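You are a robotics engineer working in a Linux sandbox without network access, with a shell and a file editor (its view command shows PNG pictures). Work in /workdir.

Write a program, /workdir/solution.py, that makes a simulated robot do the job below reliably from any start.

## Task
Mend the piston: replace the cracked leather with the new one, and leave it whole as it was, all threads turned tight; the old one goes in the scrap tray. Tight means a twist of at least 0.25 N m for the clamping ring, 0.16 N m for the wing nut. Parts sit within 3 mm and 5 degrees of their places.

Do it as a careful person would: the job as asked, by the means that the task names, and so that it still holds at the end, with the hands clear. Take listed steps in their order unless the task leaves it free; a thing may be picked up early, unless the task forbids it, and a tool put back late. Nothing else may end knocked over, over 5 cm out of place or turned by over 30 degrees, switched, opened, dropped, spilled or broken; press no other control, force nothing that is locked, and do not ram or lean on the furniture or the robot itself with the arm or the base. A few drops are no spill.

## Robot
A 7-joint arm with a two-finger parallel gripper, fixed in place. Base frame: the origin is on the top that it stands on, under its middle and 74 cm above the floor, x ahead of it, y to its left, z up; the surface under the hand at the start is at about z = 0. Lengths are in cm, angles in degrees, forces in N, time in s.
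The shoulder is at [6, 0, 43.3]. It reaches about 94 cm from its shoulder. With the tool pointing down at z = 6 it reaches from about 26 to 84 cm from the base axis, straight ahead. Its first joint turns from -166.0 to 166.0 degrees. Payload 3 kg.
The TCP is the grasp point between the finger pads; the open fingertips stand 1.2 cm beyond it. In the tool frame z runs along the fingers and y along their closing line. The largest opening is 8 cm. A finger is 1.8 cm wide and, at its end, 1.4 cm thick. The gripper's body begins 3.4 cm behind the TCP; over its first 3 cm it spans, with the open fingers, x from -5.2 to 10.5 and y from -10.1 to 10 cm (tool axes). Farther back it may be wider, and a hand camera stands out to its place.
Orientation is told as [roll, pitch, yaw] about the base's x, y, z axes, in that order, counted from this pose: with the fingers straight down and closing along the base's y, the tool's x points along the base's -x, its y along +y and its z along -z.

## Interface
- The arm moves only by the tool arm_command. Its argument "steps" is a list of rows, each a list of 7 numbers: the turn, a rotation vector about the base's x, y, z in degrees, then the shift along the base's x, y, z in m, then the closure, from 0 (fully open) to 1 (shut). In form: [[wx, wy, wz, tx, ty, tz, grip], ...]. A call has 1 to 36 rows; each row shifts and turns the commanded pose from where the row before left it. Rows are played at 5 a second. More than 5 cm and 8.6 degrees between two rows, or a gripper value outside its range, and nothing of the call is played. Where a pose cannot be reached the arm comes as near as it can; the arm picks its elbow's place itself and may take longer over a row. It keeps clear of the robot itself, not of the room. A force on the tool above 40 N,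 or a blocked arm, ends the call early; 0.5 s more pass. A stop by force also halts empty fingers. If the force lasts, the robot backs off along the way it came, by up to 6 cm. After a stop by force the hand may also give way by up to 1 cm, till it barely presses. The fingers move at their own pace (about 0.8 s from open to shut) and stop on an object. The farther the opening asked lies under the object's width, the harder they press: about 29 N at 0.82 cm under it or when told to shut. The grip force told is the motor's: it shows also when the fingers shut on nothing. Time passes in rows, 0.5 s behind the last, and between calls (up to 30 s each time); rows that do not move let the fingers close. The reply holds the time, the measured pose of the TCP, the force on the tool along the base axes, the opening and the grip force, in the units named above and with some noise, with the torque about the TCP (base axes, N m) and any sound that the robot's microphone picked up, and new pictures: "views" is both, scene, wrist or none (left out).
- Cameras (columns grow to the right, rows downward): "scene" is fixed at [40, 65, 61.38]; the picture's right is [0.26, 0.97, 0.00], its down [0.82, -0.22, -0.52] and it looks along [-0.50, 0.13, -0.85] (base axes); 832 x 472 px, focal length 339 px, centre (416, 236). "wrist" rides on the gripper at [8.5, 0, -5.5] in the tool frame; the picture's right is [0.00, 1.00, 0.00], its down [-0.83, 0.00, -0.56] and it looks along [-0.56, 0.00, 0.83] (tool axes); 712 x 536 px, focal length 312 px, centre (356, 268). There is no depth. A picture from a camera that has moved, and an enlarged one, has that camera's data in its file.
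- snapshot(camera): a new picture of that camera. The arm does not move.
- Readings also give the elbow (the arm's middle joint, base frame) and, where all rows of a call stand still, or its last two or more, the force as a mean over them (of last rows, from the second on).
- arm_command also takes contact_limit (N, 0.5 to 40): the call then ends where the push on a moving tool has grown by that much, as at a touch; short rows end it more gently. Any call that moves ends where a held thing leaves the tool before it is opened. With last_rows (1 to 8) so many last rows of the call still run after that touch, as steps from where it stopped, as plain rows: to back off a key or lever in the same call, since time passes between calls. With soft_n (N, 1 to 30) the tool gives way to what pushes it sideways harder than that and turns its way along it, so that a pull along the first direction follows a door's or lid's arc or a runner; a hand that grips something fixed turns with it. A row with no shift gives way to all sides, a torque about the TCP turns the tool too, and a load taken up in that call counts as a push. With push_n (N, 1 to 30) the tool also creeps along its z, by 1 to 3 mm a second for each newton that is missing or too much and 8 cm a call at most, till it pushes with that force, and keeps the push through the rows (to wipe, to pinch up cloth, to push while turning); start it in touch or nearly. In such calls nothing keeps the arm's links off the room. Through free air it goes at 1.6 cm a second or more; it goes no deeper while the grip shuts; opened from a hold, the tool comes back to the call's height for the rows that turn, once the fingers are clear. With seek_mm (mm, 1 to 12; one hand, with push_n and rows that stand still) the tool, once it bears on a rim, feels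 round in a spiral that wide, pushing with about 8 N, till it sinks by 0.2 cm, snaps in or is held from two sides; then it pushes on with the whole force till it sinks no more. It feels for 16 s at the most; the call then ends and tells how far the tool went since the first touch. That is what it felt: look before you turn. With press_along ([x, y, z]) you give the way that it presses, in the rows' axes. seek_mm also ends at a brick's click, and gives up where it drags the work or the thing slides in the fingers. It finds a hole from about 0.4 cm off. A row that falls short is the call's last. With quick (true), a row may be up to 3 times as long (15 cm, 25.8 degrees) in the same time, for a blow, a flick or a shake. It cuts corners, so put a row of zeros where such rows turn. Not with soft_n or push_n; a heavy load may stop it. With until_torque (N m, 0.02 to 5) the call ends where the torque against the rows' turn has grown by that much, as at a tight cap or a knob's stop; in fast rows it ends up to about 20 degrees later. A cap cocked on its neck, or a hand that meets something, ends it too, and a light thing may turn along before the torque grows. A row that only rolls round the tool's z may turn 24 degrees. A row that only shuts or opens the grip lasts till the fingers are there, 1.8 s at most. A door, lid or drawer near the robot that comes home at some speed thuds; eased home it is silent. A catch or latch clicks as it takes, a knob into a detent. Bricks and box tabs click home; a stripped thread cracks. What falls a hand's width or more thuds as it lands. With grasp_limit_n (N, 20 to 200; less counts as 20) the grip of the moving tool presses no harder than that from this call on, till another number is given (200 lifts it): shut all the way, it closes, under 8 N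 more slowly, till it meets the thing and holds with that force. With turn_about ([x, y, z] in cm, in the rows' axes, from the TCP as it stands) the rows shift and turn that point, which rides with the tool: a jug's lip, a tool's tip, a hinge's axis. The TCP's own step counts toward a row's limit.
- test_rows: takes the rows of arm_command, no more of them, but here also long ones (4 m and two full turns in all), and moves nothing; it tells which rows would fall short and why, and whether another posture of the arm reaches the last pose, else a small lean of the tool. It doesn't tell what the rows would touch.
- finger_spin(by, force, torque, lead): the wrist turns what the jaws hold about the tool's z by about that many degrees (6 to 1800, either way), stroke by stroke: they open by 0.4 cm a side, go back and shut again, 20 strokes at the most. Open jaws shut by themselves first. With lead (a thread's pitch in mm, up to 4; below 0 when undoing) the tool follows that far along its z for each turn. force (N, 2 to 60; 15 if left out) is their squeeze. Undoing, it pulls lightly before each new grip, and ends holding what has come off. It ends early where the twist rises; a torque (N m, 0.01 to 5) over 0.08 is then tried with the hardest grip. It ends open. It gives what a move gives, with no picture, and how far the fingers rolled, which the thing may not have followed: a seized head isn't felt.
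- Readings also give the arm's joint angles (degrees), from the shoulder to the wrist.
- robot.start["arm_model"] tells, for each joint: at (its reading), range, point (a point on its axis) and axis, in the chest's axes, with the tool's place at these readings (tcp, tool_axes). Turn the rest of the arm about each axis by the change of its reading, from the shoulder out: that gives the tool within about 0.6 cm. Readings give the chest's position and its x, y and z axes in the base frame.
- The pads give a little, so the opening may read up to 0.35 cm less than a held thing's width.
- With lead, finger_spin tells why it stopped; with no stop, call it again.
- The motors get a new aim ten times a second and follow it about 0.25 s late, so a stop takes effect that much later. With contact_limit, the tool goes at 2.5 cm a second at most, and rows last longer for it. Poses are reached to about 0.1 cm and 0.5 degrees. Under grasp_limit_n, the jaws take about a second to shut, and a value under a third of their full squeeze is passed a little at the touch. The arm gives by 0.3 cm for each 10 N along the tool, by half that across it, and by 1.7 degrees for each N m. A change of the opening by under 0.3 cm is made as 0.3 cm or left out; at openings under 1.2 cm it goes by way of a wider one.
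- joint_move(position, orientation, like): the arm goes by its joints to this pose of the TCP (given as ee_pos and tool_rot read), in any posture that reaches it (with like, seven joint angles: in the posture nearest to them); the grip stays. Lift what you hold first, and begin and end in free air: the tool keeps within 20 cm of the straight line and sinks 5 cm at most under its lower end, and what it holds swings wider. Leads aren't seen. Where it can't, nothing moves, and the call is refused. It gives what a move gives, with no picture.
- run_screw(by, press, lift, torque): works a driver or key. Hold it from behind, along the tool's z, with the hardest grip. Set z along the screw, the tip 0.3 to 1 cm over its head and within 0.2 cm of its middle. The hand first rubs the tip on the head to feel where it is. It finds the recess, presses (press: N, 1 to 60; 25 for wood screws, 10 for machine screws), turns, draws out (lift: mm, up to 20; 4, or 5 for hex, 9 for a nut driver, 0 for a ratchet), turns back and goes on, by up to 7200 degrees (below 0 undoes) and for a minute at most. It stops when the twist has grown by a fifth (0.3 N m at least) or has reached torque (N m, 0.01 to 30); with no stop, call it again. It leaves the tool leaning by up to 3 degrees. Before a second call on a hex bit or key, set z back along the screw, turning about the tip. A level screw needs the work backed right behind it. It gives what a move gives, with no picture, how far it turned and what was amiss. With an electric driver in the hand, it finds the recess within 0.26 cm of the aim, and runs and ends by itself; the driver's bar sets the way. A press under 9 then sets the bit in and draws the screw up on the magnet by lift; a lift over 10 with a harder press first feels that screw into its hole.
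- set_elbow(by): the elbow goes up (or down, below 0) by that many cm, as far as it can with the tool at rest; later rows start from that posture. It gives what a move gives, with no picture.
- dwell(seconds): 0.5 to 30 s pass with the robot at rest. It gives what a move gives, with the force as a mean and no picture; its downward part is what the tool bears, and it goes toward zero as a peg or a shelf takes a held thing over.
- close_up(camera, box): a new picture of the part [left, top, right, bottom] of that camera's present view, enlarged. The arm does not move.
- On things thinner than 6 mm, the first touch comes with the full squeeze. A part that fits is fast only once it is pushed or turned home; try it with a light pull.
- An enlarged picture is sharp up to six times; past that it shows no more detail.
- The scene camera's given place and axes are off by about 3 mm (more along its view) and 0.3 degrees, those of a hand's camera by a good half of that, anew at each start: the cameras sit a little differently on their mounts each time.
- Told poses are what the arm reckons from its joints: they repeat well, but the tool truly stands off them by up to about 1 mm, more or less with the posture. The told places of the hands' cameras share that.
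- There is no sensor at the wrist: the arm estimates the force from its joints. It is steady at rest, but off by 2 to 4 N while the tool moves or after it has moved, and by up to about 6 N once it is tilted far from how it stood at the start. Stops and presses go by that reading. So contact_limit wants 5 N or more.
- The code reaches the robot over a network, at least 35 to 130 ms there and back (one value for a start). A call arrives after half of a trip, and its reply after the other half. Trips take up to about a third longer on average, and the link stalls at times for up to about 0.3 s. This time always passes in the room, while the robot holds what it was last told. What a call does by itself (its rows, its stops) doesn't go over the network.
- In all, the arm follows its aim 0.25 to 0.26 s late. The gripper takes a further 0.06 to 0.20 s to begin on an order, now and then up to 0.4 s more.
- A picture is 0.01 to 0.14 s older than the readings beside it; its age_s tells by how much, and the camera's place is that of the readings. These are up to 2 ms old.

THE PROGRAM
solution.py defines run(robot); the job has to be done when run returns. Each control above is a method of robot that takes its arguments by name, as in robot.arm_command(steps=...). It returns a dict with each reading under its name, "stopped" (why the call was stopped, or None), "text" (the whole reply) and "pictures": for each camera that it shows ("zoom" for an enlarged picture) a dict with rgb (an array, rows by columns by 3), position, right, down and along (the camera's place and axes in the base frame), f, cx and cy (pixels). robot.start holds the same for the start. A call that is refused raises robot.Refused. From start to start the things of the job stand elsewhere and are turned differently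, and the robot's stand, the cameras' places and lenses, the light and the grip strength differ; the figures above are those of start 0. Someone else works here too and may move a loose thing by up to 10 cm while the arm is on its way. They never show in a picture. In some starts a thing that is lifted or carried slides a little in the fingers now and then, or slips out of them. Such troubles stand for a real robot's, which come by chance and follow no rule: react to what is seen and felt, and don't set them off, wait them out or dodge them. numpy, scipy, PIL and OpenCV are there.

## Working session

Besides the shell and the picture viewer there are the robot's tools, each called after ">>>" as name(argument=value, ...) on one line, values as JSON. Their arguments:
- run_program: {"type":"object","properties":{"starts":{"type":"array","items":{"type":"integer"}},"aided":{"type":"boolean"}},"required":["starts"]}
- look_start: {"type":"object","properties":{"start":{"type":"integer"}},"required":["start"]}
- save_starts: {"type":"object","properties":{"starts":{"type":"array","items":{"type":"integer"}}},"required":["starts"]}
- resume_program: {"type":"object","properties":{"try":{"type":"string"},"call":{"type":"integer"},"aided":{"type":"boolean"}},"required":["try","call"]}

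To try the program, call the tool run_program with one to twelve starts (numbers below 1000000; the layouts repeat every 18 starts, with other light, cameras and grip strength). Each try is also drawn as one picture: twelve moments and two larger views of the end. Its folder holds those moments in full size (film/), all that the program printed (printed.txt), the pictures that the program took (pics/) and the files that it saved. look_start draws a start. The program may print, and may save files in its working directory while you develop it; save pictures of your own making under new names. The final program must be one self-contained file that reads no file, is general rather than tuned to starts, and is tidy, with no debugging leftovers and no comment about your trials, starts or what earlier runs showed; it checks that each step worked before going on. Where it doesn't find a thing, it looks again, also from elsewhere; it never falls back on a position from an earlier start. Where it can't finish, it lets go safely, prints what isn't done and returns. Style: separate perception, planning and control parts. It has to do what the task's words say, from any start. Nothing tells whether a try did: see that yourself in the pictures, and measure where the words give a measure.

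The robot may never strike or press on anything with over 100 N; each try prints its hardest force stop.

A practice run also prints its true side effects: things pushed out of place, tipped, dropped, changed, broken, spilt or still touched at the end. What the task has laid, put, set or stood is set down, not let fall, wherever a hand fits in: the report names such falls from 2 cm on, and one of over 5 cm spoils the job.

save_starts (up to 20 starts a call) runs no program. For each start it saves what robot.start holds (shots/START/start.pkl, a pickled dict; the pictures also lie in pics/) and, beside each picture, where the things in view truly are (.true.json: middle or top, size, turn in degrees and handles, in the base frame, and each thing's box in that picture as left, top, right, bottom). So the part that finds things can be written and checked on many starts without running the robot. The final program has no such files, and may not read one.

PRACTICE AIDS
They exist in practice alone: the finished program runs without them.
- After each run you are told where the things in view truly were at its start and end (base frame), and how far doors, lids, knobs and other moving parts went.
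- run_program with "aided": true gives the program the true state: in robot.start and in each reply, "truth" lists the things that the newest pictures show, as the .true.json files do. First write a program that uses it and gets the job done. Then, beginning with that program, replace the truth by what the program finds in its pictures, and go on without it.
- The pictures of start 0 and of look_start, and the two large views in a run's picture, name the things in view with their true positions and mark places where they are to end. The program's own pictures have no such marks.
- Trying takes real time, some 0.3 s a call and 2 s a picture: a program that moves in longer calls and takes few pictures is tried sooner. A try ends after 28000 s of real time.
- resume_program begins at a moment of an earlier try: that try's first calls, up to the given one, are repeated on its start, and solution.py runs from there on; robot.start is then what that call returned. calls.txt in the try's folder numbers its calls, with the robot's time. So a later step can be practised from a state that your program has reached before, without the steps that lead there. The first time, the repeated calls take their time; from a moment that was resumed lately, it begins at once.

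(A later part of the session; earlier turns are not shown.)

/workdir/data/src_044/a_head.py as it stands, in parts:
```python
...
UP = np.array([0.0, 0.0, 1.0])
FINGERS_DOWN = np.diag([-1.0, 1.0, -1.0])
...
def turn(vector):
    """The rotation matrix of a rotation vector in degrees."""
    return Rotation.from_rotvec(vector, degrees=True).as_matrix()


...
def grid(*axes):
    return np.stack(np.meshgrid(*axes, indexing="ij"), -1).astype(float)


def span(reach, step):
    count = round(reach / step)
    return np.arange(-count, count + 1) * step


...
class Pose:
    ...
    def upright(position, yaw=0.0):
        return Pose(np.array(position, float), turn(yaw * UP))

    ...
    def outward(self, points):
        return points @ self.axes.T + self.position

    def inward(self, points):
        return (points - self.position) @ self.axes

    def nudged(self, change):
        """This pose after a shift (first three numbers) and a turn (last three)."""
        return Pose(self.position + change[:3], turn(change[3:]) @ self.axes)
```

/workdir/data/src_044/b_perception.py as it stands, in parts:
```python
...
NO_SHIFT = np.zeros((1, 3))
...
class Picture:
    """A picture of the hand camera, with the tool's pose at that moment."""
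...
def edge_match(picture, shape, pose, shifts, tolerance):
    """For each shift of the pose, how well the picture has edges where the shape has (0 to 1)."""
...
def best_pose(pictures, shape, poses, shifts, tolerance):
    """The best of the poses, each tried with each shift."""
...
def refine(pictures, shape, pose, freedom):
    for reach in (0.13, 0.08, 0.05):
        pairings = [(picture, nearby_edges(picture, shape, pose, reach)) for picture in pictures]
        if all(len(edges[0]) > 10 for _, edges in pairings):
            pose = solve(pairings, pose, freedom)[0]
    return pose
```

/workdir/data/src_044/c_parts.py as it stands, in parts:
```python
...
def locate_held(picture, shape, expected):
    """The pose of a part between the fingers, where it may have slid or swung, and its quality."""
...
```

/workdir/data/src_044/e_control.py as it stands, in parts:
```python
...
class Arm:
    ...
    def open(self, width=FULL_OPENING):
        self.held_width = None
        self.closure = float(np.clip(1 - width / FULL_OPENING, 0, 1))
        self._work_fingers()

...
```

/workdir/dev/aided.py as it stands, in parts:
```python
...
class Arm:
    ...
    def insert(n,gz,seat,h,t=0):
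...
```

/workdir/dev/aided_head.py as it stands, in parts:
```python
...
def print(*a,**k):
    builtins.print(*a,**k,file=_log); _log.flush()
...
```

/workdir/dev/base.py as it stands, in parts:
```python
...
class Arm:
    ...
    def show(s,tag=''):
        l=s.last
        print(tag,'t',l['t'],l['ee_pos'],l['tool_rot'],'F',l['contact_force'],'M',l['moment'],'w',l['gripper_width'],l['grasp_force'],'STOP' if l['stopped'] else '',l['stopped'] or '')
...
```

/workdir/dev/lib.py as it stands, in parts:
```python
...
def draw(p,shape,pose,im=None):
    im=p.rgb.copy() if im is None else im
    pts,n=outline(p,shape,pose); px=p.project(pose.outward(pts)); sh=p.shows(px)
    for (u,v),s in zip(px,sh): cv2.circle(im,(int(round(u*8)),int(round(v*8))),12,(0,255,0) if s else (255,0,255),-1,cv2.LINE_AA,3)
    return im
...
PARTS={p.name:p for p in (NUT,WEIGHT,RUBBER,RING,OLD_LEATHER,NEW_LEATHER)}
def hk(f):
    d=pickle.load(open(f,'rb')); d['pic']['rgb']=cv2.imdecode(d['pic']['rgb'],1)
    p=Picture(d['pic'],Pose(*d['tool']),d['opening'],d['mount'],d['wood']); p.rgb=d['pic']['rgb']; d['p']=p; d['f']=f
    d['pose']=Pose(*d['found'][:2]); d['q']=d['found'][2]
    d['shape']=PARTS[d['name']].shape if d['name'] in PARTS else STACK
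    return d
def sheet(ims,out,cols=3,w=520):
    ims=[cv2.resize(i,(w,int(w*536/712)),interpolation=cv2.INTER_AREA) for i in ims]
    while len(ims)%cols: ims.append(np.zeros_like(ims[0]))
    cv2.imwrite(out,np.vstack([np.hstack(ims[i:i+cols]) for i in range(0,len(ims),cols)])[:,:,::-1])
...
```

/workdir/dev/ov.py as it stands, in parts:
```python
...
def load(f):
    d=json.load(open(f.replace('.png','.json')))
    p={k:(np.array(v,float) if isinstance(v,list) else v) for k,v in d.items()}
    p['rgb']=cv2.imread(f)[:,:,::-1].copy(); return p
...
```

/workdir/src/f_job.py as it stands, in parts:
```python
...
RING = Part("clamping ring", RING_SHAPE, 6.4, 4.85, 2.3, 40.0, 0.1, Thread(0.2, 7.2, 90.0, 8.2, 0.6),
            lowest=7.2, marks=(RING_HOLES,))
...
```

View /workdir/pics/s1013.png

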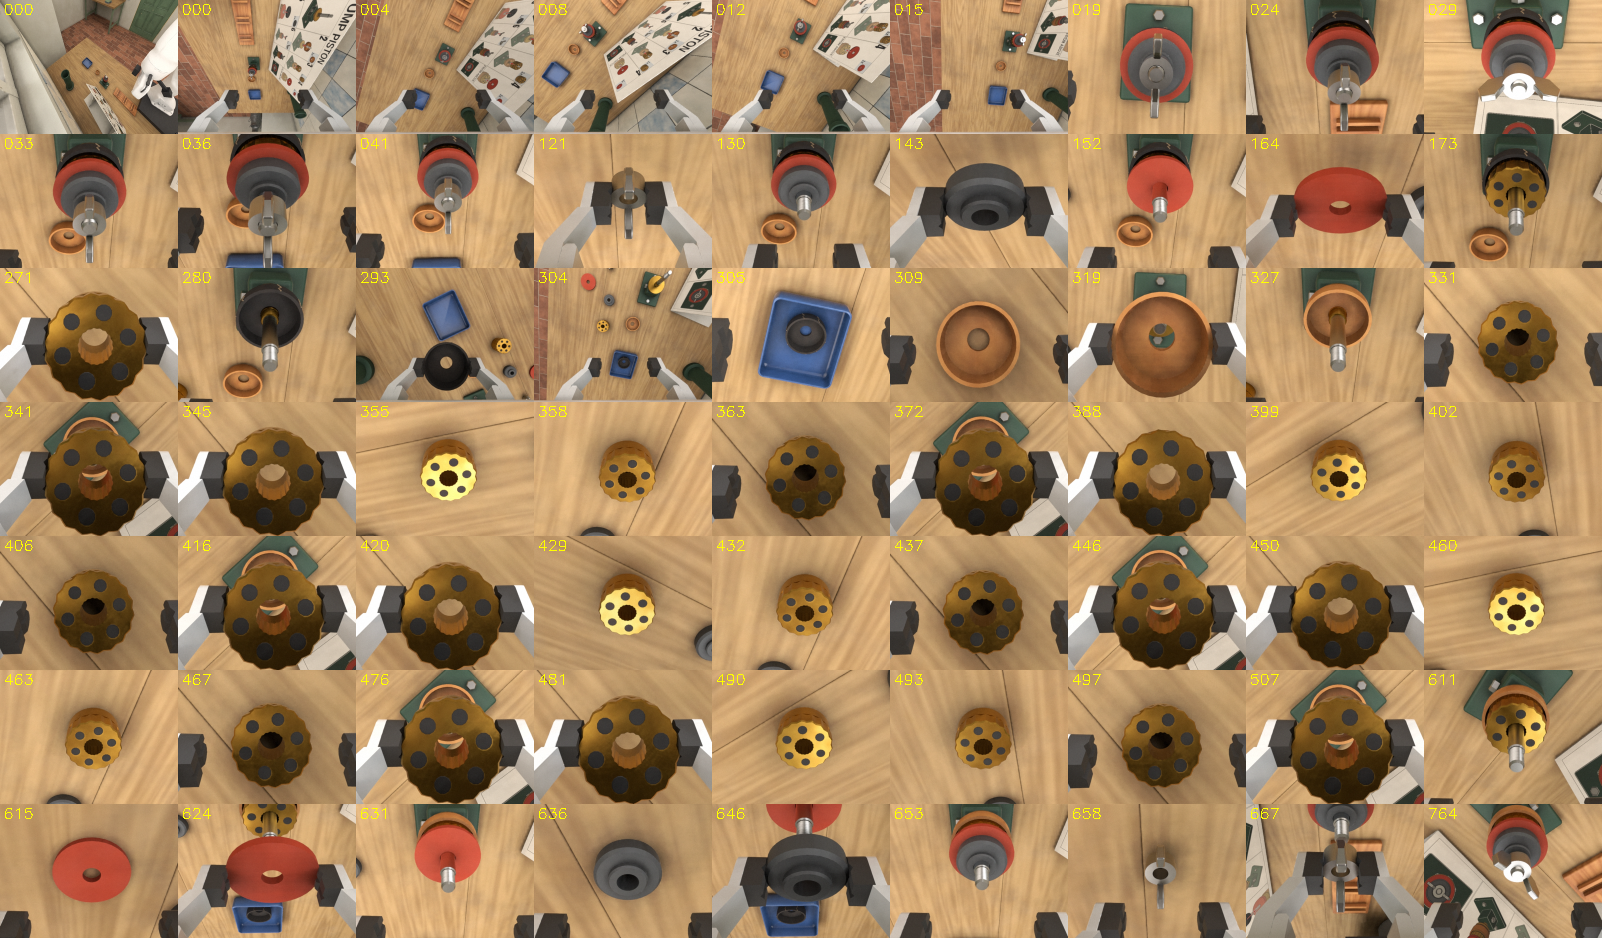

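```bash
cd /workdir && cat src/b_perception.py
```

```text
# ----------------------------------------------------------------------------------------------
# Perception
# ----------------------------------------------------------------------------------------------

# A colour is (log red/green, log blue/green, log green), counted from that of the table's wood.
# Each class is one or more boxes of such values, given by their lowest and highest corners.
WOOD = ((-0.07, -0.14, -1.2), (0.08, 0.10, 0.7))
WARM = ((-0.08, -0.50, -1.5), (0.45, 0.19, 0.8))
GREY = ((-0.32, 0.17, -1.2), (-0.09, 0.50, 1.2))
DARK_GREY = ((-0.36, 0.20, -1.3), (-0.10, 0.55, -0.15))
BLACK = ((-0.34, 0.18, -2.6), (-0.08, 0.55, -0.6))
RED = ((0.32, -0.08, -1.5), (0.90, 0.36, -0.2))
TAN = ((0.08, -0.40, -1.0), (0.36, -0.04, 0.3))
GLARE = ((-0.32, -0.22, 0.25), (-0.12, 0.40, 1.2))
BRASS = ((-0.20, -1.20, -2.2), (0.28, -0.22, 1.1)) + GLARE
GREEN = ((-0.80, 0.00, -1.6), (-0.36, 0.42, -0.1))
BLUE = ((-1.00, 0.55, -1.5), (-0.28, 1.10, 0.4))
WOOD_FROM_WHITE = np.array([0.20, -0.32])
EDGE_WEIGHTS = np.array([2.0, 2.0, 1.0], np.float32)
NO_SHIFT = np.zeros((1, 3))


def likeness(colours, boxes):
    """1 for colours inside the class, falling to 0 just outside it."""
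    outside = [(np.maximum(low - colours, colours - high) / (0.06, 0.06, 0.25)).max(-1)
               for low, high in np.reshape(boxes, (-1, 2, 3))]
    return np.clip(1.0 - np.min(outside, 0), 0.0, 1.0)


class Picture:
    """A picture of the hand camera, with the tool's pose at that moment."""

    def __init__(self, shot, tool, opening, mount, wood=None):
        self.focal, self.centre = shot["f"], np.array([shot["cx"], shot["cy"]]) - 0.5
        self.tool = tool
        self.mount = mount
        axes = np.column_stack([shot["right"], shot["down"], shot["along"]])
        self._camera_in_tool = Pose(tool.inward(np.array(shot["position"])), tool.axes.T @ axes)
        level = np.log(cv2.GaussianBlur(shot["rgb"].astype(np.float32), (0, 0), 0.8) + 6.0)
        red, green, blue = np.moveaxis(level, -1, 0)
        self.colour = np.stack([red - green, blue - green, green], -1)
        self.open_view = self._beside_hand(opening)
        self.wood = self._wood_colour(wood)
        self.colour -= self.wood
        self._blurred = {}

    def camera(self, mount=None):
        """The camera's pose; the mount is the shift and turn by which it sits off its told place."""
        local = self._camera_in_tool.nudged(self.mount if mount is None else mount)
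        return Pose(self.tool.outward(local.position), self.tool.axes @ local.axes)

    def project(self, points, mount=None):
        local = self.camera(mount).inward(points)
        return self.centre + self.focal * local[..., :2] / np.maximum(local[..., 2:], 0.1)

    def on_plane(self, pixels, z):
        camera = self.camera()
        flat = (np.asarray(pixels, float) - self.centre) / self.focal
        rays = np.concatenate([flat, np.ones_like(flat[..., :1])], -1) @ camera.axes.T
        return camera.position + rays * (z - camera.position[2]) / np.minimum(rays[..., 2:], -0.05)

    def scale(self, point):
        """Pixels to the cm at a point."""
        return self.focal / max(self.camera().inward(point)[2], 3.0)

    def shows(self, pixels):
        return self.sample(self.open_view, pixels, border=cv2.BORDER_CONSTANT) > 0.99

    def hull(self, points):
        """True where the picture shows the space that the points enclose."""
        mask = np.zeros(self.colour.shape[:2], np.uint8)
        return cv2.fillConvexPoly(mask, cv2.convexHull(self.project(points).astype(np.int32)), 1) > 0

    def without(self, points):
        """This picture with the space that the points enclose counted as hidden."""
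        other = copy.copy(self)
        other.open_view = self.open_view * ~self.hull(points)
        return other

    def edge_image(self, blur):
        blur = max(round(blur * 2) / 2, 0.5)
        if blur not in self._blurred:
            self._blurred[blur] = cv2.GaussianBlur(self.colour * EDGE_WEIGHTS, (0, 0), blur)
        return self._blurred[blur]

    @staticmethod
    def sample(image, pixels, border=cv2.BORDER_REPLICATE):
        flat = np.clip(pixels, -9.0, 9999.0).astype(np.float32).reshape(-1, 2)
        padded = np.pad(flat, ((0, 1024 - len(flat) % 1024), (0, 0))).reshape(-1, 1024, 2)
        values = cv2.remap(image, padded, None, cv2.INTER_LINEAR, borderMode=border)
        return values.reshape(-1, *image.shape[2:])[:len(flat)].reshape(*pixels.shape[:-1], *image.shape[2:])

    def _beside_hand(self, opening):
        """1 where neither a finger nor the palm is in the picture."""
        inner = opening / 2 - 0.05
        finger = np.array([(x, inner + out, z) for x in (-1.1, 1.1)
                           for out, z in ((0.0, 1.35), (1.7, 1.35), (0.0, -4.0), (3.3, -4.0))])
        palm = grid([-2.0, 1.7], [-9.0, 9.0], [-3.3, -5.0]).reshape(-1, 3)
        hand = [self.hull(self.tool.outward(corners)) for corners in (finger, finger * (1, -1, 1), palm)]
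        return (~np.any(hand, 0)).astype(np.float32)

    def _wood_colour(self, known):
        """The table's colour: the commonest one near that known, or near what the white fingers suggest."""
        pixels = self.colour[::4, ::4].reshape(-1, 3)
        seen = self.open_view[::4, ::4].ravel() > 0
        if known is None:
            finger = self.colour[470:500, np.r_[60:100, 612:652]].reshape(-1, 3)
            known = np.median(finger, 0) + (*WOOD_FROM_WHITE, -0.2)
        wood = np.array(known)
        for reach in (0.09, 0.06, 0.04):
            near = seen & (np.abs(pixels[:, :2] - wood[:2]) < (reach, 1.4 * reach)).all(1)
            if near.mean() < 0.03:
                break
            wood = np.median(pixels[near], 0)
        return wood


class Shape:
    """A thing as the camera sees it: its edges, its coloured faces and the solid that hides them.

    A body is a profile of (radius, height) corners. It is swept round the z axis, or, where a
    thickness is given, it stands as two flat wings in the x-z plane. A face is points and their colour.
    """

    CELL = 0.02

    def __init__(self, bodies, faces):
        self.bodies, self.faces = bodies, faces
        edges = [self._wing_edges(*body) if body[1] else self._rims(body[0]) for body in bodies]
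        self.points, self.tangents = (np.concatenate(parts) for parts in zip(*edges))
        self.radius, self.height = np.concatenate([profile for profile, _ in bodies]).max(0)
        self.colour = faces[0][1] if faces else None
        self.middle = UP * (self.points[:, 2].min() + self.height) / 2
        self.winged = any(thickness for _, thickness in bodies)
        self._sections = [self._section(profile) for profile, _ in bodies]

    def raised(self, height):
        return Shape([([(r, z + height) for r, z in profile], thickness) for profile, thickness in self.bodies],
                     [(points + height * UP, colour) for points, colour in self.faces])

    def surrounded(self, colour):
        """This shape, lying on a surface of that colour."""
        return Shape(self.bodies, self.faces + [band(self.radius + 0.8, 0.0, colour)])

    def all_round(self, marks):
        """This shape with faces on its underside and its flanks too, and with the marks that tell top from bottom.

        Flanks mirror the table when seen aslant, so their points lie a little inside, where such a view misses them.
        """
        faces, sunk = [*self.faces, *marks], 0.08
        for profile, thickness in self.bodies:
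            if thickness:
                inner = (np.array(profile) + np.mean(profile, 0)) / 2
                faces += [(np.array([(side * r, y, z) for r, z in inner for side in (-1, 1)]), self.colour)
                          for y in (sunk - thickness / 2, thickness / 2 - sunk)]
            else:
                bore, widest = profile[0][0], max(profile)[0]
                flank = np.mean([z for r, z in profile if r > widest - 0.1])
                faces += [band((bore + widest) / 2, 0.0, self.colour), band(widest - sunk, flank, self.colour)]
        return Shape(self.bodies, faces)

    def __add__(self, other):
        return Shape(self.bodies + other.bodies, self.faces + other.faces)

    def hides(self, points, eye):
        """Which of the points the solid hides from the eye (both in the shape's frame)."""
        rays = eye - points
        rays /= np.linalg.norm(rays, axis=1, keepdims=True)
        probes = points[:, None] + rays[:, None] * np.geomspace(0.1, 8.0, 40)[:, None]
        hidden = np.zeros(len(points), bool)
        for (_, thickness), section in zip(self.bodies, self._sections):
            radius = np.abs(probes[..., 0]) if thickness else np.hypot(probes[..., 0], probes[..., 1])
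            row = np.clip(probes[..., 2] / self.CELL, 0, section.shape[0] - 1).astype(int)
            column = np.clip(radius / self.CELL, 0, section.shape[1] - 1).astype(int)
            inside = section[row, column]
            hidden |= (inside & (np.abs(probes[..., 1]) < thickness / 2) if thickness else inside).any(1)
        return hidden

    def _section(self, profile):
        corners = np.round(np.array(profile) / self.CELL).astype(np.int32)
        section = np.zeros(corners.max(0)[::-1] + 3, np.uint8)
        cv2.fillPoly(section, [corners], 1)
        return ndimage.binary_erosion(section)

    @staticmethod
    def circle(radius, z, count):
        angle = (np.arange(count) + 0.5) * 2 * np.pi / count
        cos, sin, zero = np.cos(angle), np.sin(angle), np.zeros(count)
        return np.stack([radius * cos, radius * sin, zero + z], 1), np.stack([-sin, cos, zero], 1)

    def _rims(self, profile):
        circles = [self.circle(r, z, round(16 + 16 * r)) for r, z in profile if r > 0]
        return tuple(np.concatenate(parts) for parts in zip(*circles))

    @staticmethod
    def _wing_edges(profile, thickness):
        points, tangents = [], []
        for (a, b), side, face in itertools.product(zip(profile, profile[1:]), (-1, 1), (-0.5, 0.5)):
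            start, end = (np.array([side * r, face * thickness, z]) for r, z in (a, b))
            points += [start + (end - start) * share for share in (0.125, 0.375, 0.625, 0.875)]
            tangents += [(end - start) / np.linalg.norm(end - start)] * 4
        return np.array(points), np.array(tangents)


def band(radius, z, colour):
    """A face that goes round the z axis."""
    return Shape.circle(radius, z, 24)[0], colour


def outline(picture, shape, pose):
    """The shape's edge points that face the camera, and the edges' normals in the picture."""
    seen = ~shape.hides(shape.points, pose.inward(picture.camera().position))
    points, tangents = shape.points[seen], shape.tangents[seen]
    along = picture.project(pose.outward(points + 0.01 * tangents)) - picture.project(pose.outward(points))
    along /= np.linalg.norm(along, axis=1, keepdims=True) + 1e-9
    return points, along[:, ::-1] * (1, -1)


def colour_match(picture, shape, pose, shifts=NO_SHIFT):
    """For each shift of the pose, how well the shape's faces have their colours (0 to 1)."""
    eye, shares = pose.inward(picture.camera().position), []
    for points, colour in shape.faces:
        points = points[~shape.hides(points, eye)]
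        if len(points) > 3:
            pixels = picture.project(pose.outward(points) + shifts[:, None])
            shown = picture.shows(pixels)
            alike = likeness(picture.sample(picture.colour, pixels), colour) * shown
            shares.append(alike.sum(1) / np.maximum(shown.sum(1), 0.6 * len(points)))
    return np.mean(shares, 0) if shares else np.zeros(len(shifts))


def edge_match(picture, shape, pose, shifts, tolerance):
    """For each shift of the pose, how well the picture has edges where the shape has (0 to 1)."""
    points, normals = outline(picture, shape, pose)
    reach = max(tolerance * picture.scale(pose.outward(shape.middle)), 1.0)
    image = picture.edge_image(0.5 * reach)
    pixels = picture.project(pose.outward(points) + shifts[:, None])
    step = np.linalg.norm(picture.sample(image, pixels + reach * normals)
                          - picture.sample(image, pixels - reach * normals), axis=-1)
    shown = picture.shows(pixels)
    return (step / (step + 0.25) * shown).sum(1) / np.maximum(shown.sum(1), 0.6 * len(points))


def best_pose(pictures, shape, poses, shifts, tolerance):
    """The best of the poses, each tried with each shift."""
    shifts = shifts.reshape(-1, 3)
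    scores = np.array([sum(edge_match(picture, shape, pose, shifts, tolerance)
                           + 0.3 * colour_match(picture, shape, pose, shifts) for picture in pictures)
                       for pose in poses])
    pose, shift = np.unravel_index(scores.argmax(), scores.shape)
    return Pose(poses[pose].position + shifts[shift], poses[pose].axes)


def nearby_edges(picture, shape, pose, reach):
    """Pairs the shape's edge points with the picture's edges within reach (cm) of them.

    Gives the points, their normals, the pixels found and the share of points that found one.
    """
    points, normals = outline(picture, shape, pose)
    pixels = picture.project(pose.outward(points))
    shown = picture.shows(pixels)
    points, normals, pixels = points[shown], normals[shown], pixels[shown]
    scale = picture.scale(pose.outward(shape.middle))
    offsets = span(max(reach * scale, 1.0) + 1.0, 0.5)
    line = picture.sample(picture.edge_image(0.015 * scale),
                          pixels[:, None] + offsets[:, None] * normals[:, None])
    slope = np.linalg.norm(line[:, 2:] - line[:, :-2], axis=-1)
    peak = (slope[:, 1:-1] > slope[:, :-2]) & (slope[:, 1:-1] >= slope[:, 2:]) & (slope[:, 1:-1] > 0.025)
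    offsets = offsets[2:-2]
    merit = peak * np.sqrt(slope[:, 1:-1]) * (1.0 - 0.5 * (offsets / offsets[-1]) ** 2)
    found = peak.any(1)
    pixels = pixels + offsets[merit.argmax(1), None] * normals
    return points[found], normals[found], pixels[found], found.sum() / max(len(found), 0.5 * len(shown), 1)


def solve(pairings, pose, freedom, mount_freedom=np.zeros(6)):
    """The pose and the camera mount that best lay paired edge points on their pixels.

    The freedoms tell how far each of the six numbers is likely to be off; 0 keeps one as it is.
    """
    spread = np.concatenate([freedom, mount_freedom])
    free = spread > 0
    mount = pairings[0][0].mount

    def unpack(values):
        change = np.zeros(12)
        change[free] = values * spread[free]
        return pose.nudged(change[:6]), mount + change[6:]

    def misses(values, robust):
        moved, moved_mount = unpack(values)
        gaps = np.concatenate([((picture.project(moved.outward(points), moved_mount) - pixels) * normals).sum(1)
                               / picture.scale(pose.outward(points.mean(0))) / 0.025
                               for picture, (points, normals, pixels, _) in pairings])
        return np.concatenate([0.5 * (np.sign(gaps) * np.sqrt(np.log1p(gaps ** 2)) if robust else gaps), values])

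    values = np.zeros(free.sum())
    for robust in (False, True):
        values = least_squares(misses, values, args=(robust,), max_nfev=12).x
    return unpack(values)


def refine(pictures, shape, pose, freedom):
    for reach in (0.13, 0.08, 0.05):
        pairings = [(picture, nearby_edges(picture, shape, pose, reach)) for picture in pictures]
        if all(len(edges[0]) > 10 for _, edges in pairings):
            pose = solve(pairings, pose, freedom)[0]
    return pose
```

```bash
cd /workdir && sed -n 1,160p src/c_parts.py; cat runs/044_start1013/pics/341_zoom.json
```

```text
def leather_cup(colour):
    profile = [(0.85, 0.0), (2.55, 0.0), (2.9, 0.45), (2.9, 1.74), (2.65, 1.74), (2.55, 0.42), (0.85, 0.42)]
    return Shape([(profile, 0)], [band(1.2, 0.42, colour), band(1.9, 0.42, colour), band(2.77, 1.74, colour)])


OLD_LEATHER_SHAPE = leather_cup(BLACK)
NEW_LEATHER_SHAPE = leather_cup(TAN)
RING_SHAPE = Shape([([(0.85, 0.0), (2.44, 0.0), (2.38, 2.8), (0.83, 2.8)], 0)],
                   [band(1.05, 2.8, BRASS), band(2.15, 2.8, BRASS)])
RING_HOLES = band(1.6, 2.8, DARK_GREY + BLACK)
RUBBER_SHAPE = Shape([([(0.67, 0.0), (2.82, 0.0), (2.82, 0.5), (0.67, 0.5)], 0)],
                     [band(1.0, 0.5, RED), band(2.45, 0.5, RED)])
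WEIGHT_SHAPE = Shape([([(0.67, 0.0), (2.12, 0.0), (2.12, 0.88), (1.92, 1.1), (1.22, 1.1), (1.19, 1.47),
                        (0.67, 1.5)], 0)], [band(0.9, 1.5, DARK_GREY), band(1.7, 1.12, DARK_GREY)])
NUT_SHAPE = Shape([([(0.53, 0.0), (1.05, 0.0), (1.05, 1.22), (0.53, 1.22)], 0),
                   ([(1.0, 0.4), (1.96, 0.75), (2.48, 1.75), (2.15, 2.4), (1.45, 2.22), (1.0, 1.27)], 0.48)],
                  [band(0.78, 1.22, GREY)])
ROD_SHAPE = Shape([([(0.0, 7.7), (0.6, 7.7), (0.6, 11.8), (0.47, 11.8), (0.47, 13.4), (0.0, 13.4)], 0)], [])
STACK = ROD_SHAPE + RUBBER_SHAPE.raised(9.2) + WEIGHT_SHAPE.raised(9.7) + NUT_SHAPE.raised(11.8)
PISTON = STACK + Shape([([(0.0, 6.0), (2.9, 6.0), (2.9, 7.7), (0.0, 7.7)], 0)],
                       [band(3.8, 0.9, GREEN), band(9.0, 0.0, WOOD)])
UPRIGHT = ((0, 0, 0),)
EITHER_WAY_UP = UPRIGHT + ((180, 0, 0),)
NUT_RESTS = EITHER_WAY_UP + ((90, 0, 0), (122, 0, 0), (0, 113, 0))
TRAY_HALF = np.array([6.5, 5.5])
TRAY_HEIGHT, TRAY_FLOOR = 2.5, 0.4
PISTON_HEIGHT = 14.2
PISTON_HULL = np.concatenate([Shape.circle(r, z, 16)[0] for r, z in ((7.5, 0.0), (3.6, PISTON_HEIGHT))])
STACK_HULL = np.concatenate([Shape.circle(r, z, 16)[0] for r, z in ((3.0, 6.0), (2.5, PISTON_HEIGHT))])


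def fit_quality(picture, shape, pose):
    """0 to 1: high only where both the edges and the colours are those of the shape."""
    edges = edge_match(picture, shape, pose, NO_SHIFT, 0.06)[0]
    return math.sqrt(edges * colour_match(picture, shape, pose)[0])


def locate(picture, shape, around, reach):
    """The likeliest upright pose of a shape within reach of a place (at its height), and its quality."""
    shifts = grid(span(reach, 0.3), span(reach, 0.3), [0.0])[:, :, 0]
    likely = colour_match(picture, shape, Pose.upright(around), shifts.reshape(-1, 3))
    likely = ndimage.gaussian_filter(likely.reshape(shifts.shape[:2]), 1.0)
    peaks = likely == ndimage.maximum_filter(likely, 7)
    found = []
    for shift in shifts[peaks][np.argsort(-likely[peaks])[:6]]:
        poses = [Pose.upright(around + shift, yaw) for yaw in (range(0, 180, 12) if shape.winged else [0])]
        pose = best_pose([picture], shape, poses, grid(span(0.9, 0.1), span(0.9, 0.1), [0.0]), 0.1)
        pose = refine([picture], shape, pose, [0.3, 0.3, 0, 0, 0, 6.0 * shape.winged])
        found.append((pose, fit_quality(picture, shape, pose)))
    return max(found, key=lambda item: item[1])


def locate_held(picture, shape, expected):
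    """The pose of a part between the fingers, where it may have slid or swung, and its quality."""
    closing, found = picture.tool.axes[:, 1], []
    for slide, swing in ((0.3, 5), (1.2, 20)):
        slides = grid(span(slide, 0.08), span(slide, 0.08)) @ np.array([np.cross(closing, UP), UP])
        poses = [expected.nudged(np.r_[0, 0, 0, angle * closing]) for angle in span(swing, 5)]
        pose = best_pose([picture], shape, poses, slides, 0.07)
        found.append(refine([picture], shape, pose, [0.3] * 3 + [2.0] * 3))
    pose = max(found, key=lambda pose: edge_match(picture, shape, pose, NO_SHIFT, 0.025)[0])
    return pose, fit_quality(picture, shape, pose)


def locate_on_rod(picture, shape, piston, heights):
    """The likeliest pose of a part on the piston's rod at one of the heights, and its quality."""
    poses = [Pose.upright(piston, yaw) for yaw in (range(0, 180, 6) if shape.winged else [0])]
    pose = best_pose([picture], shape, poses, grid([0.0], [0.0], heights), 0.08)
    pose = refine([picture], shape, pose, [0, 0, 0.3, 0, 0, 6.0 * shape.winged])
    return pose, fit_quality(picture, shape, pose)


def colour_spots(pictures, shape, around, reach):
    """The places where the pictures agree on a spot of the shape's colour and size, the plainest first."""
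    cell = 0.5
    cells = at_height(around, 1.0) + grid(span(reach, cell), span(reach, cell), [0.0])[:, :, 0]
    alike, sightings = np.zeros((2, *cells.shape[:2]))
    for picture in pictures:
        pixels = picture.project(cells)
        alike += picture.shows(pixels) * picture.sample(likeness(picture.colour, shape.colour), pixels)
        sightings += picture.shows(pixels)
    inner, outer = (ndimage.gaussian_filter(alike / sightings.clip(1.5), share * shape.radius / cell)
                    for share in (0.5, 1.3))
    contrast = inner - 1.5 * outer
    peaks = (contrast == ndimage.maximum_filter(contrast, 9)) & (contrast > 0.08)
    return cells[peaks][np.argsort(-contrast[peaks])]


def evidence(picture, shape, pose):
    """How much of the picture a pose explains: each edge that is found adds to it, each one missing takes away."""
    share = len(outline(picture, shape, pose)[0]) / len(shape.points)
    return (2 * share * (edge_match(picture, shape, pose, NO_SHIFT, 0.04) - 0.2)
            + 0.4 * colour_match(picture, shape, pose))[0]


def locate_astray(pictures, shape, around, rests):
    """The pose of a part that may lie any way up, from close pictures, and its quality.

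    The rests are the turns that bring it into the ways it can lie on the bare table; these get a head start over
    leaning on something. Metal that lies askew mirrors the table, so colour counts for little in the quality.
    """
    def poses_about(middle, tipped):
        count = 30 if shape.winged else max(round(24 * math.hypot(*tipped[:2, 2])), 1)
        attitudes = [turn(360 * index / count * UP) @ tipped for index in range(count)]
        return [Pose(middle - axes @ shape.middle, axes) for axes in attitudes]

    def alike(picture):
        image = (likeness(picture.colour, shape.colour) * picture.open_view).astype(np.float32)
        inner, outer = (cv2.GaussianBlur(image, (0, 0), share * shape.radius * picture.scale(around))
                        for share in (0.55, 1.3))
        return picture.sample(inner - outer, picture.project(cells))

    def fitted(poses, shifts, freedom):
        pose = best_pose(pictures, shape, poses, shifts, 0.2)
        pose = best_pose(pictures, shape, [pose], grid(*[span(reach, 0.1) for reach in freedom[:3]]), 0.08)
        return refine(pictures, shape, refine(pictures, shape, pose, freedom), freedom)

    def mean(measure, pose, *options):
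        return np.mean([measure(picture, shape, pose, *options) for picture in pictures])

    cells = at_height(around, 2.0) + grid(span(2.4, 0.2), span(2.4, 0.2), span(1.4, 0.2)).reshape(-1, 3)
    middle, found = cells[sum(map(alike, pictures)).argmax()], []
    for lean in range(0, max(90, np.max(rests)) + 1, 15):
        poses = poses_about(middle, turn([lean, 0.0, 0.0]))
        found.append((fitted(poses, grid(*[span(0.9, 0.3)] * 3), [0.3] * 3 + [6.0] * 3), 0.0))
    for tipped in turn(rests):
        poses = poses_about(at_height(around, ((shape.middle - shape.points) @ tipped[2]).max()), tipped)
        shifts = grid(span(3.0, 0.2), span(3.0, 0.2), [0.0])
        found.append((fitted(poses, shifts, [0.3, 0.3, 0.1, 0, 0, 6.0 * shape.winged]), 0.08))
    pose, _ = max(found, key=lambda item: mean(evidence, item[0]) + item[1])
    return pose, mean(edge_match, pose, NO_SHIFT, 0.04) + 0.2 * mean(colour_match, pose)


def locate_tray(picture, around, reach):
    """The likeliest pose of the scrap tray and its quality: a rectangle that is blue from foot to rim."""
    cell = 0.3
    cells = at_height(around, 0) + grid(span(reach + 9, cell), span(reach + 9, cell), [0.0])[:, :, 0]
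    foot, rim = (picture.project(cells + z * UP) for z in (0.6, TRAY_HEIGHT))
    blue = np.minimum(*(likeness(picture.sample(picture.colour, pixels), BLUE) for pixels in (foot, rim)))
    votes = ((2 * blue - 1) * (picture.shows(foot) & picture.shows(rim))).astype(np.float32)
    near, found = grid(span(10.2, cell), span(10.2, cell), [0.0])[:, :, 0], []
    for yaw in range(0, 180, 3):
        beyond = (np.abs(Pose.upright(np.zeros(3), yaw).inward(near)[..., :2]) - TRAY_HALF).max(-1)
        inside, border = beyond < 0, (beyond >= 0) & (beyond < 1.2)
        kernel = (inside / inside.sum() - border / border.sum()).astype(np.float32) / 2
        score = cv2.filter2D(votes, -1, kernel, borderType=cv2.BORDER_CONSTANT)
        best = np.unravel_index(score.argmax(), score.shape)
        found.append((Pose.upright(cells[best], yaw), score[best]))
    return max(found, key=lambda item: item[1])


def calibrate(pictures, rough):
    """The piston's pose and the camera's mount, from close pictures taken at several headings."""
    pairings = []
    for picture in pictures:
        pose = best_pose([picture], STACK, [rough], grid(span(0.9, 0.06), span(0.9, 0.06), [0.0]), 0.05)
        pose = refine([picture], STACK, pose, [0.3, 0.3, 0.3, 0, 0, 3.0])
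        pairings.append((picture, nearby_edges(picture, STACK, pose, 0.05)))
    return solve(pairings, rough, [1.0, 1.0, 0.06, 0, 0, 5.0], np.full(6, 0.2))
{"position": [49.99, 21.08, 26.6], "right": [-0.7402, 0.6725, 0.0018], "down": [0.6688, 0.7364, -0.1019], "along": [-0.0698, -0.0743, -0.9948], "f": 754.6, "cx": 365.7, "cy": -21.4, "age_s": 0.03}
```

```bash
cd /workdir && cat dev/caps.py | head -20; cat > dev/held5.py <<'EOF'
import sys,re,time,json; sys.path.insert(0,'/workdir/dev')
from lib import *
def cases(pattern):
    out=[]
    for f in sorted(glob.glob(pattern)):
        try: d=hk(f)
        except Exception as e: continue
        t=d['truth'].get(d['name'])
        if not t or 'centre' not in t: continue
        d['expected']=Pose(*d['args'][0]); d['t']=t; out.append(d)
    return out
def unaided(run,nums,part,wood_from='004_wrist'):
    s=pickle.load(open('shots/0/start.pkl','rb')); tool0=Pose(np.array(s['ee_pos']),Rotation.from_euler('xyz',s['tool_rot'],degrees=True).as_matrix()@FINGERS_DOWN)
    def shot(n):
        j=json.load(open(f'{run}/pics/{n}.json')); j['rgb']=cv2.imread(f'{run}/pics/{n}.png')[:,:,::-1].copy()
        cam=np.column_stack([j['right'],j['down'],j['along']]); w=s['pictures']['wrist']; loc=tool0.axes.T@np.column_stack([w['right'],w['down'],w['along']])
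        A=Rotation.from_matrix(cam@loc.T).as_matrix(); return j,Pose(np.array(j['position'])-A@tool0.inward(np.array(w['position'])),A)
    j,tool=shot(wood_from); wood=Picture(j,tool,8,np.zeros(6)).wood; out=[]
    for n in nums:
        j,tool=shot(f'{n:03d}_zoom'); p=Picture(j,tool,part.width,np.zeros(6),wood); p.rgb=j['rgb']
        e=Pose.upright(tool.outward(part.point),0)
        out.append(dict(p=p,f=f'{run}/{n}',name=part.name,shape=part.shape,expected=e,t=dict(centre=e.position+UP*1.4,size=[0,0,2.8],tilt=0)))
    return out
if __name__=='__main__':
    C=cases('runs/03[4-9]*/cap_*locate_held_*.pkl')+cases('runs/04*/cap_*locate_held_*.pkl')
    print(len(C))
    for nm in PARTS:
        L=[d for d in C if d['name']==nm]
        if not L: continue
        e=np.array([d['pose'].lean-d['t']['tilt'] for d in L]); print(nm,len(L),'lean err >3:',[(d['f'].split('/')[1],round(d['pose'].lean,1),d['t']['tilt'],round(d['expected'].position[2])) for d,x in zip(L,e) if abs(x)>3],' true>3:',[(d['t']['tilt'],round(d['pose'].lean)) for d in L if d['t']['tilt']>3])
    U=unaided('runs/044_start1013',[341,345,372,416,446,476,507],RING)
    for d in U:
        pose,q=locate_held(d['p'],d['shape'],d['expected']); print(d['f'],round(pose.lean,1),(pose.position-d['expected'].position).round(2),round(q,2)); d['pose']=pose
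    sheet([draw(d['p'],d['shape'],d['pose']) for d in U[:6]],'pics/show.png')
EOF
python3 dev/held5.py
```

```text
import pickle,glob,cv2,numpy as np
def caps(pattern):
    out=[]
    for f in sorted(glob.glob(pattern)):
        d=pickle.load(open(f,'rb')); d['pic']['rgb']=cv2.imdecode(d['pic']['rgb'],1); d['file']=f; out.append(d)
    return out
def montage(f,ims,cols,sc):
    ims=[cv2.resize(i,None,fx=sc,fy=sc,interpolation=cv2.INTER_AREA) for i in ims]
    h=max(i.shape[0] for i in ims); w=max(i.shape[1] for i in ims); rows=(len(ims)+cols-1)//cols
    M=np.zeros((rows*h,cols*w,3),np.uint8)
    for k,i in enumerate(ims): M[k//cols*h:k//cols*h+i.shape[0],k%cols*w:k%cols*w+i.shape[1]]=i if i.ndim==3 else i[...,None]
    cv2.imwrite(f,M[:,:,::-1])bash: 12351 Killed                     python3 dev/held5.py
```

View /workdir/pics/show.png

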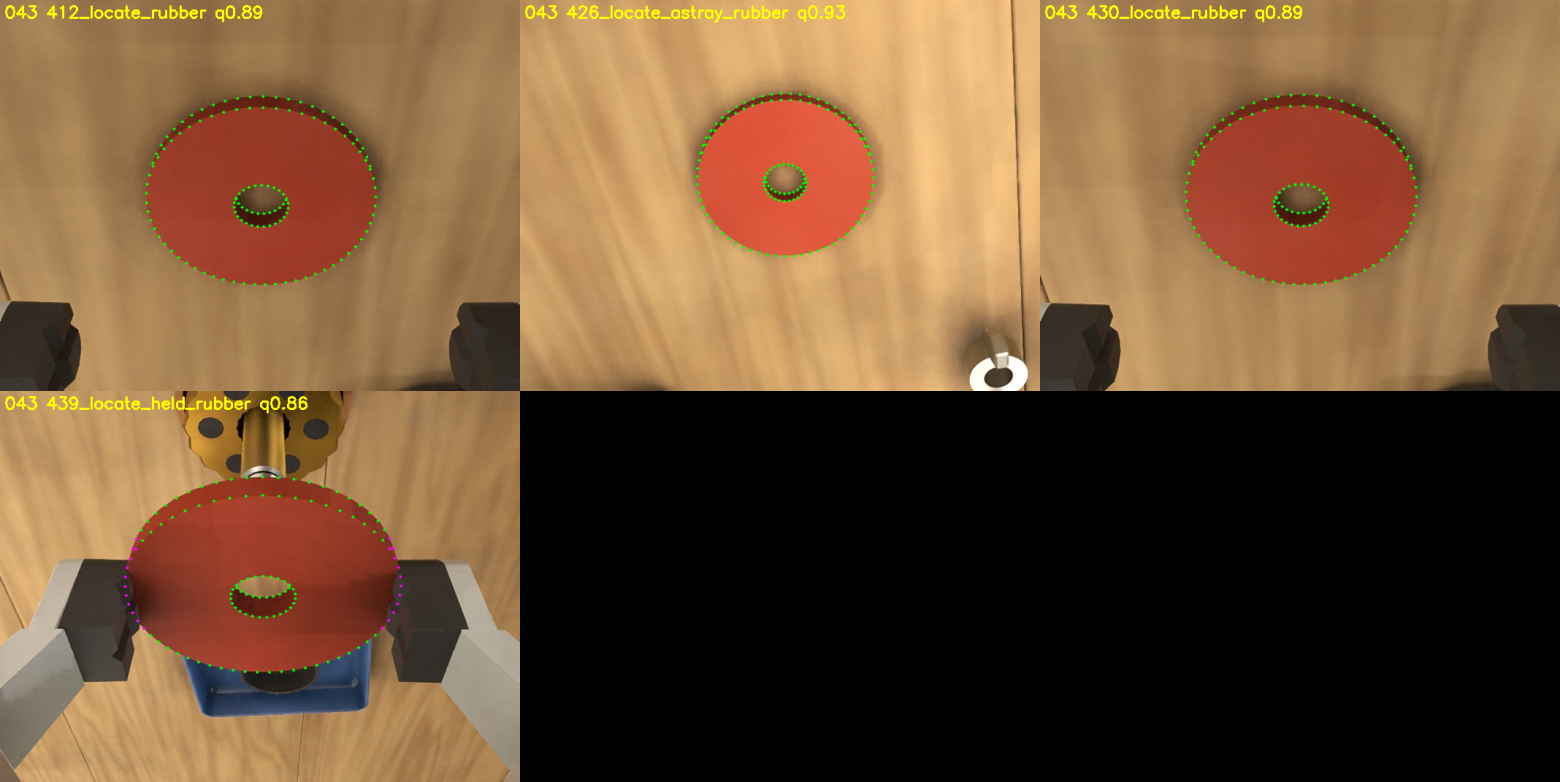

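```bash
cd /workdir && python3 - <<'EOF'
s=open('dev/held5.py').read()
s=s.replace("""    out=[]
    for f in sorted(glob.glob(pattern)):""","""    for f in sorted(glob.glob(pattern)):""").replace("d['t']=t; out.append(d)\n    return out","d['t']=t; yield d")
s=s.replace("""    C=cases('runs/03[4-9]*/cap_*locate_held_*.pkl')+cases('runs/04*/cap_*locate_held_*.pkl')""","""    C=[{k:d[k] for k in ('name','pose','t','f','expected')} for pat in ('03[4-9]','04') for d in cases(f'runs/{pat}*/cap_*locate_held_*.pkl')]""")
open('dev/held5.py','w').write(s)
EOF
python3 dev/held5.py
```

```text
526
wing nut 105 lean err >3: []  true>3: []
valve weight 119 lean err >3: []  true>3: []
valve rubber 118 lean err >3: [('036_start2', 0.3, 180, 15), ('039_start12', 0.3, 180, 15), ('039_start76', 0.5, 180, 15), ('040_start79', 0.7, 180, 15), ('040_start81', 0.4, 180, 15)]  true>3: [(180, 0), (180, 0), (180, 0), (180, 1), (180, 0), (4, 3)]
clamping ring 123 lean err >3: [('035_start12', 4.8, 0, 15), ('036_start2', 5.4, 0, 15), ('038_start68', 3.9, 0, 15), ('039_start77', 4.2, 0, 15), ('040_start12', 4.9, 0, 15), ('040_start77', 5.1, 0, 15), ('040_start84', 4.4, 1, 15), ('042_start86', 4.9, 0, 15), ('043_start93', 4.8, 0, 15)]  true>3: []
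new leather 61 lean err >3: []  true>3: []
runs/044_start1013/341 6.7 [-0.23 -0.14  0.31] 0.77
runs/044_start1013/345 3.1 [ 0.35 -0.04 -0.28] 0.76
runs/044_start1013/372 4.1 [-0.11 -0.06  0.19] 0.7
runs/044_start1013/416 4.6 [-0.12 -0.04  0.2 ] 0.72
runs/044_start1013/446 6.2 [-0.27 -0.19  0.35] 0.71
runs/044_start1013/476 4.8 [-0.11 -0.06  0.21] 0.71
runs/044_start1013/507 4.5 [-0.11 -0.03  0.2 ] 0.72
```

View /workdir/pics/show.png

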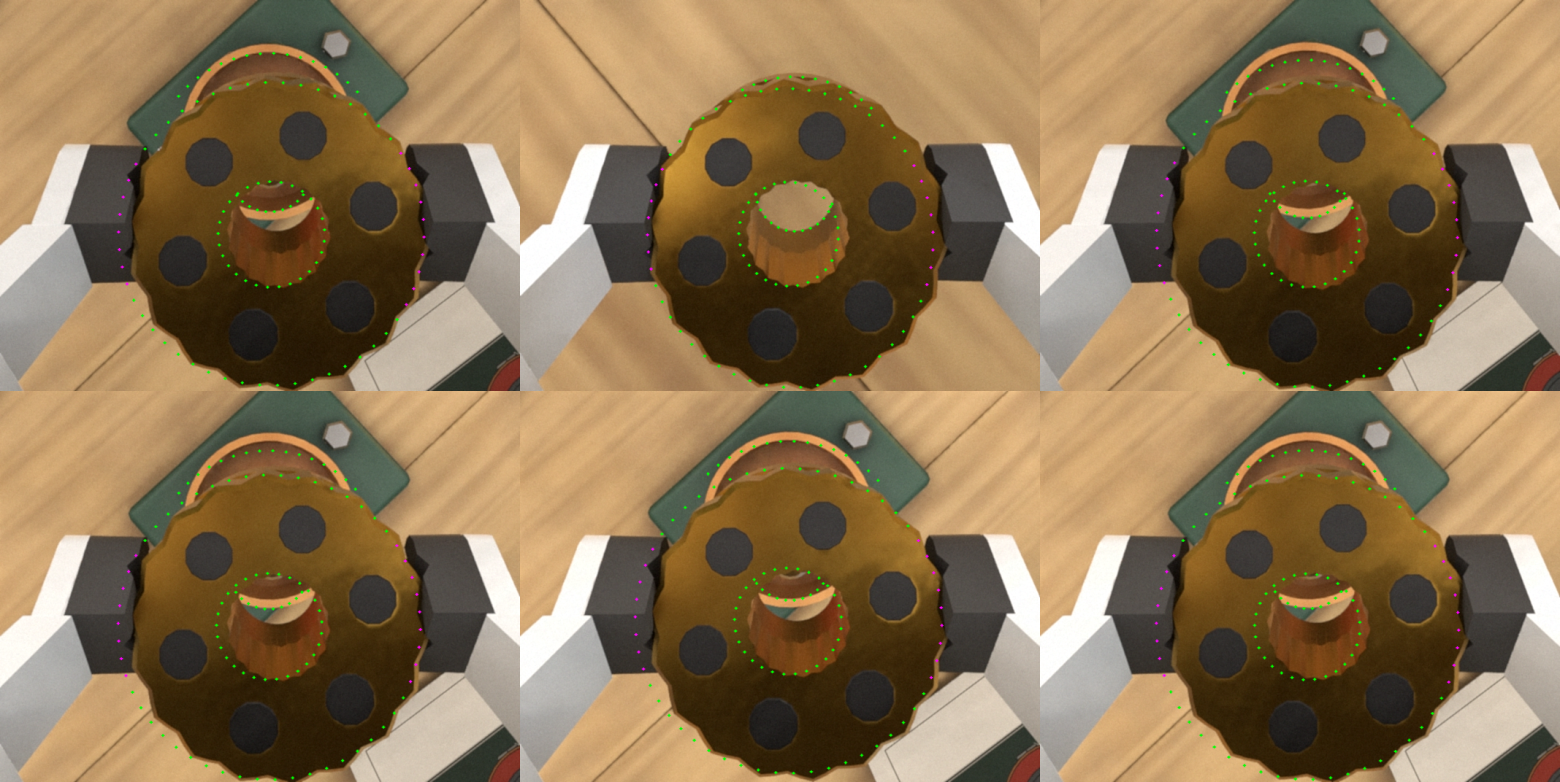

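```bash
cd /workdir && cat > dev/held6.py <<'EOF'
import sys; sys.path.insert(0,'/workdir/dev')
from held5 import *
def fits(picture, shape, expected):
    closing, found = picture.tool.axes[:, 1], []
    for slide, swing, give in ((0.3, 0, 0.5), (1.2, 0, 0.5), (1.2, 20, 2.0)):
        slides = grid(span(slide, 0.08), span(slide, 0.08)) @ np.array([np.cross(closing, UP), UP])
        poses = [expected.nudged(np.r_[0, 0, 0, angle * closing]) for angle in span(swing, 5)]
        pose = best_pose([picture], shape, poses, slides, 0.07)
        pose=refine([picture], shape, pose, [0.3] * 3 + [give] * 3)
        found.append((pose,edge_match(picture, shape, pose, NO_SHIFT, 0.025)[0]))
    return found
out=[]
for pat in ('03[4-9]','04'):
  for d in cases(f'runs/{pat}*/cap_*locate_held_*.pkl'):
    if d['name']!='clamping ring' and len(out)%1==0 and hash(d['f'])%3: continue
    p,sh,e=d['p'],d['shape'],d['expected']; c=np.array(d['t']['centre']); h=d['t']['size'][2]/2
    row=dict(name=d['name'],f=d['f'],high=e.position[2]>10,old=(d['pose'].outward(UP*h)-c),off=e.outward(UP*h)-c)
    for sw in (0,8,-8):
        Rr=turn(sw*p.tool.axes[:,1]); piv=e.outward(UP*min(h*1.2,1.4)); e2=Pose(piv+Rr@(e.position-piv),Rr@e.axes)
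        row[sw]=[(x.lean,m,x.outward(UP*h)-c,x.position-(c-UP*h)) for x,m in fits(p,sh,e2)]
    out.append(row)
pickle.dump(out,open('data/held6.pkl','wb'))
EOF
time python3 dev/held6.py; cat > dev/held7.py <<'EOF'
import pickle,numpy as np
np.set_printoptions(precision=3,suppress=True,linewidth=200)
O=pickle.load(open('/workdir/data/held6.pkl','rb'))
for nm in sorted({o['name'] for o in O}):
  for high in (True,False):
    L=[o for o in O if o['name']==nm and o['high']==high]
    if not L: continue
    adv=lambda o,s:o[s][2][1]-max(o[s][0][1],o[s][1][1])
    wrong=[adv(o,0) for o in L if o[0][2][0]>3]
    print(nm,high,len(L),'false swings: advantage',np.sort(wrong)[::-1][:8])
    print('    true swing 8: adv pct',np.percentile([adv(o,s) for o in L for s in (8,-8)],[5,25,50,75]))
    for k in (0,1):
        e=np.array([o[0][k][3] for o in L]); print('    level fit',k,'xy',np.percentile(np.hypot(e[:,0],e[:,1]),[50,90,100]),'z',np.percentile(e[:,2],[0,10,50,90,100]),'lean',np.percentile([o[0][k][0] for o in L],[50,100]))
    e=np.array([o['off'] for o in L]); print('    nominal     xy',np.percentile(np.hypot(e[:,0],e[:,1]),[50,90,100]),'z',np.percentile(e[:,2],[0,10,50,90,100]))
EOF
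python3 dev/held7.py
```

```text
clamping ring True 64 false swings: advantage [-0.019 -0.038 -0.044 -0.048 -0.053 -0.06  -0.064 -0.066]
    true swing 8: adv pct [0.061 0.102 0.141 0.177]
    level fit 0 xy [0.099 0.149 0.207] z [-0.204 -0.125 -0.03   0.065  0.518] lean [0.617 1.025]
    level fit 1 xy [0.099 0.149 0.207] z [-0.204 -0.125 -0.03   0.064  0.134] lean [0.622 1.025]
    nominal     xy [0.095 0.155 0.262] z [-0.11  -0.077  0.02   0.07   1.06 ]
clamping ring False 59 false swings: advantage []
    true swing 8: adv pct [0.189 0.205 0.221 0.238]
    level fit 0 xy [0.093 0.149 0.194] z [-0.218 -0.127 -0.035  0.05   0.36 ] lean [0.719 1.279]
    level fit 1 xy [0.093 0.149 0.194] z [-0.218 -0.133 -0.038  0.04   0.089] lean [0.732 1.279]
    nominal     xy [0.09  0.155 0.189] z [-0.25  -0.2   -0.1    0.034  1.04 ]
new leather True 23 false swings: advantage []
    true swing 8: adv pct [0.112 0.138 0.148 0.165]
    level fit 0 xy [0.078 0.106 0.151] z [-0.07  -0.042  0.027  0.097  0.126] lean [0.538 1.118]
    level fit 1 xy [0.078 0.106 0.151] z [-0.07  -0.042  0.027  0.097  0.126] lean [0.538 1.118]
    nominal     xy [0.065 0.137 0.21 ] z [-0.14  -0.075 -0.009  0.039  0.07 ]
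valve rubber True 19 false swings: advantage []
    true swing 8: adv pct [0.278 0.302 0.32  0.332]
    level fit 0 xy [0.08  0.169 0.186] z [-0.102 -0.09  -0.001  0.095  0.174] lean [0.41  1.014]
    level fit 1 xy [0.08  0.169 0.186] z [-0.102 -0.09  -0.001  0.095  0.174] lean [0.41  1.014]
    nominal     xy [0.102 0.194 0.214] z [-0.08  -0.072 -0.01   0.044  0.07 ]
valve rubber False 17 false swings: advantage []
    true swing 8: adv pct [0.293 0.311 0.332 0.341]
    level fit 0 xy [0.095 0.144 0.165] z [-0.115 -0.088 -0.031  0.005  0.056] lean [0.412 1.906]
    level fit 1 xy [0.095 0.144 0.165] z [-0.115 -0.088 -0.031  0.005  0.056] lean [0.412 1.906]
    nominal     xy [0.081 0.166 0.209] z [-0.18  -0.134 -0.04   0.062  0.11 ]
valve weight True 17 false swings: advantage []
    true swing 8: adv pct [0.159 0.19  0.203 0.213]
    level fit 0 xy [0.089 0.13  0.151] z [-0.153 -0.035  0.008  0.142  0.157] lean [0.327 0.976]
    level fit 1 xy [0.089 0.128 0.151] z [-0.153 -0.035  0.008  0.142  0.157] lean [0.327 0.973]
    nominal     xy [0.071 0.147 0.235] z [-0.09  -0.034  0.03   0.086  0.29 ]
valve weight False 19 false swings: advantage []
    true swing 8: adv pct [0.182 0.206 0.216 0.223]
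    level fit 0 xy [0.084 0.152 0.16 ] z [-0.129 -0.066 -0.004  0.065  0.116] lean [0.308 0.529]
    level fit 1 xy [0.084 0.152 0.16 ] z [-0.129 -0.066 -0.004  0.065  0.116] lean [0.308 0.529]
    nominal     xy [0.081 0.162 0.206] z [-0.13  -0.034  0.06   0.174  0.43 ]
wing nut True 20 false swings: advantage [ 0.078 -0.081 -0.093 -0.159]
    true swing 8: adv pct [0.056 0.121 0.135 0.163]
    level fit 0 xy [0.119 0.181 0.394] z [-0.072 -0.049  0.029  0.146  0.198] lean [0.287 0.414]
    level fit 1 xy [0.119 0.181 0.444] z [-0.072 -0.049  0.029  0.146  0.245] lean [0.289 0.414]
    nominal     xy [0.079 0.16  0.232] z [-0.12  -0.091  0.03   0.164  0.4  ]
wing nut False 13 false swings: advantage []
    true swing 8: adv pct [0.115 0.13  0.141 0.16 ]
    level fit 0 xy [0.091 0.143 0.168] z [-0.072 -0.064 -0.018  0.041  0.058] lean [0.207 0.33 ]
    level fit 1 xy [0.091 0.143 0.168] z [-0.072 -0.064 -0.018  0.041  0.058] lean [0.207 0.33 ]
    nominal     xy [0.069 0.134 0.151] z [-0.17  -0.102  0.02   0.29   0.3  ]
real	3m52.769s
user	3m58.575s
sys	0m8.872s
```

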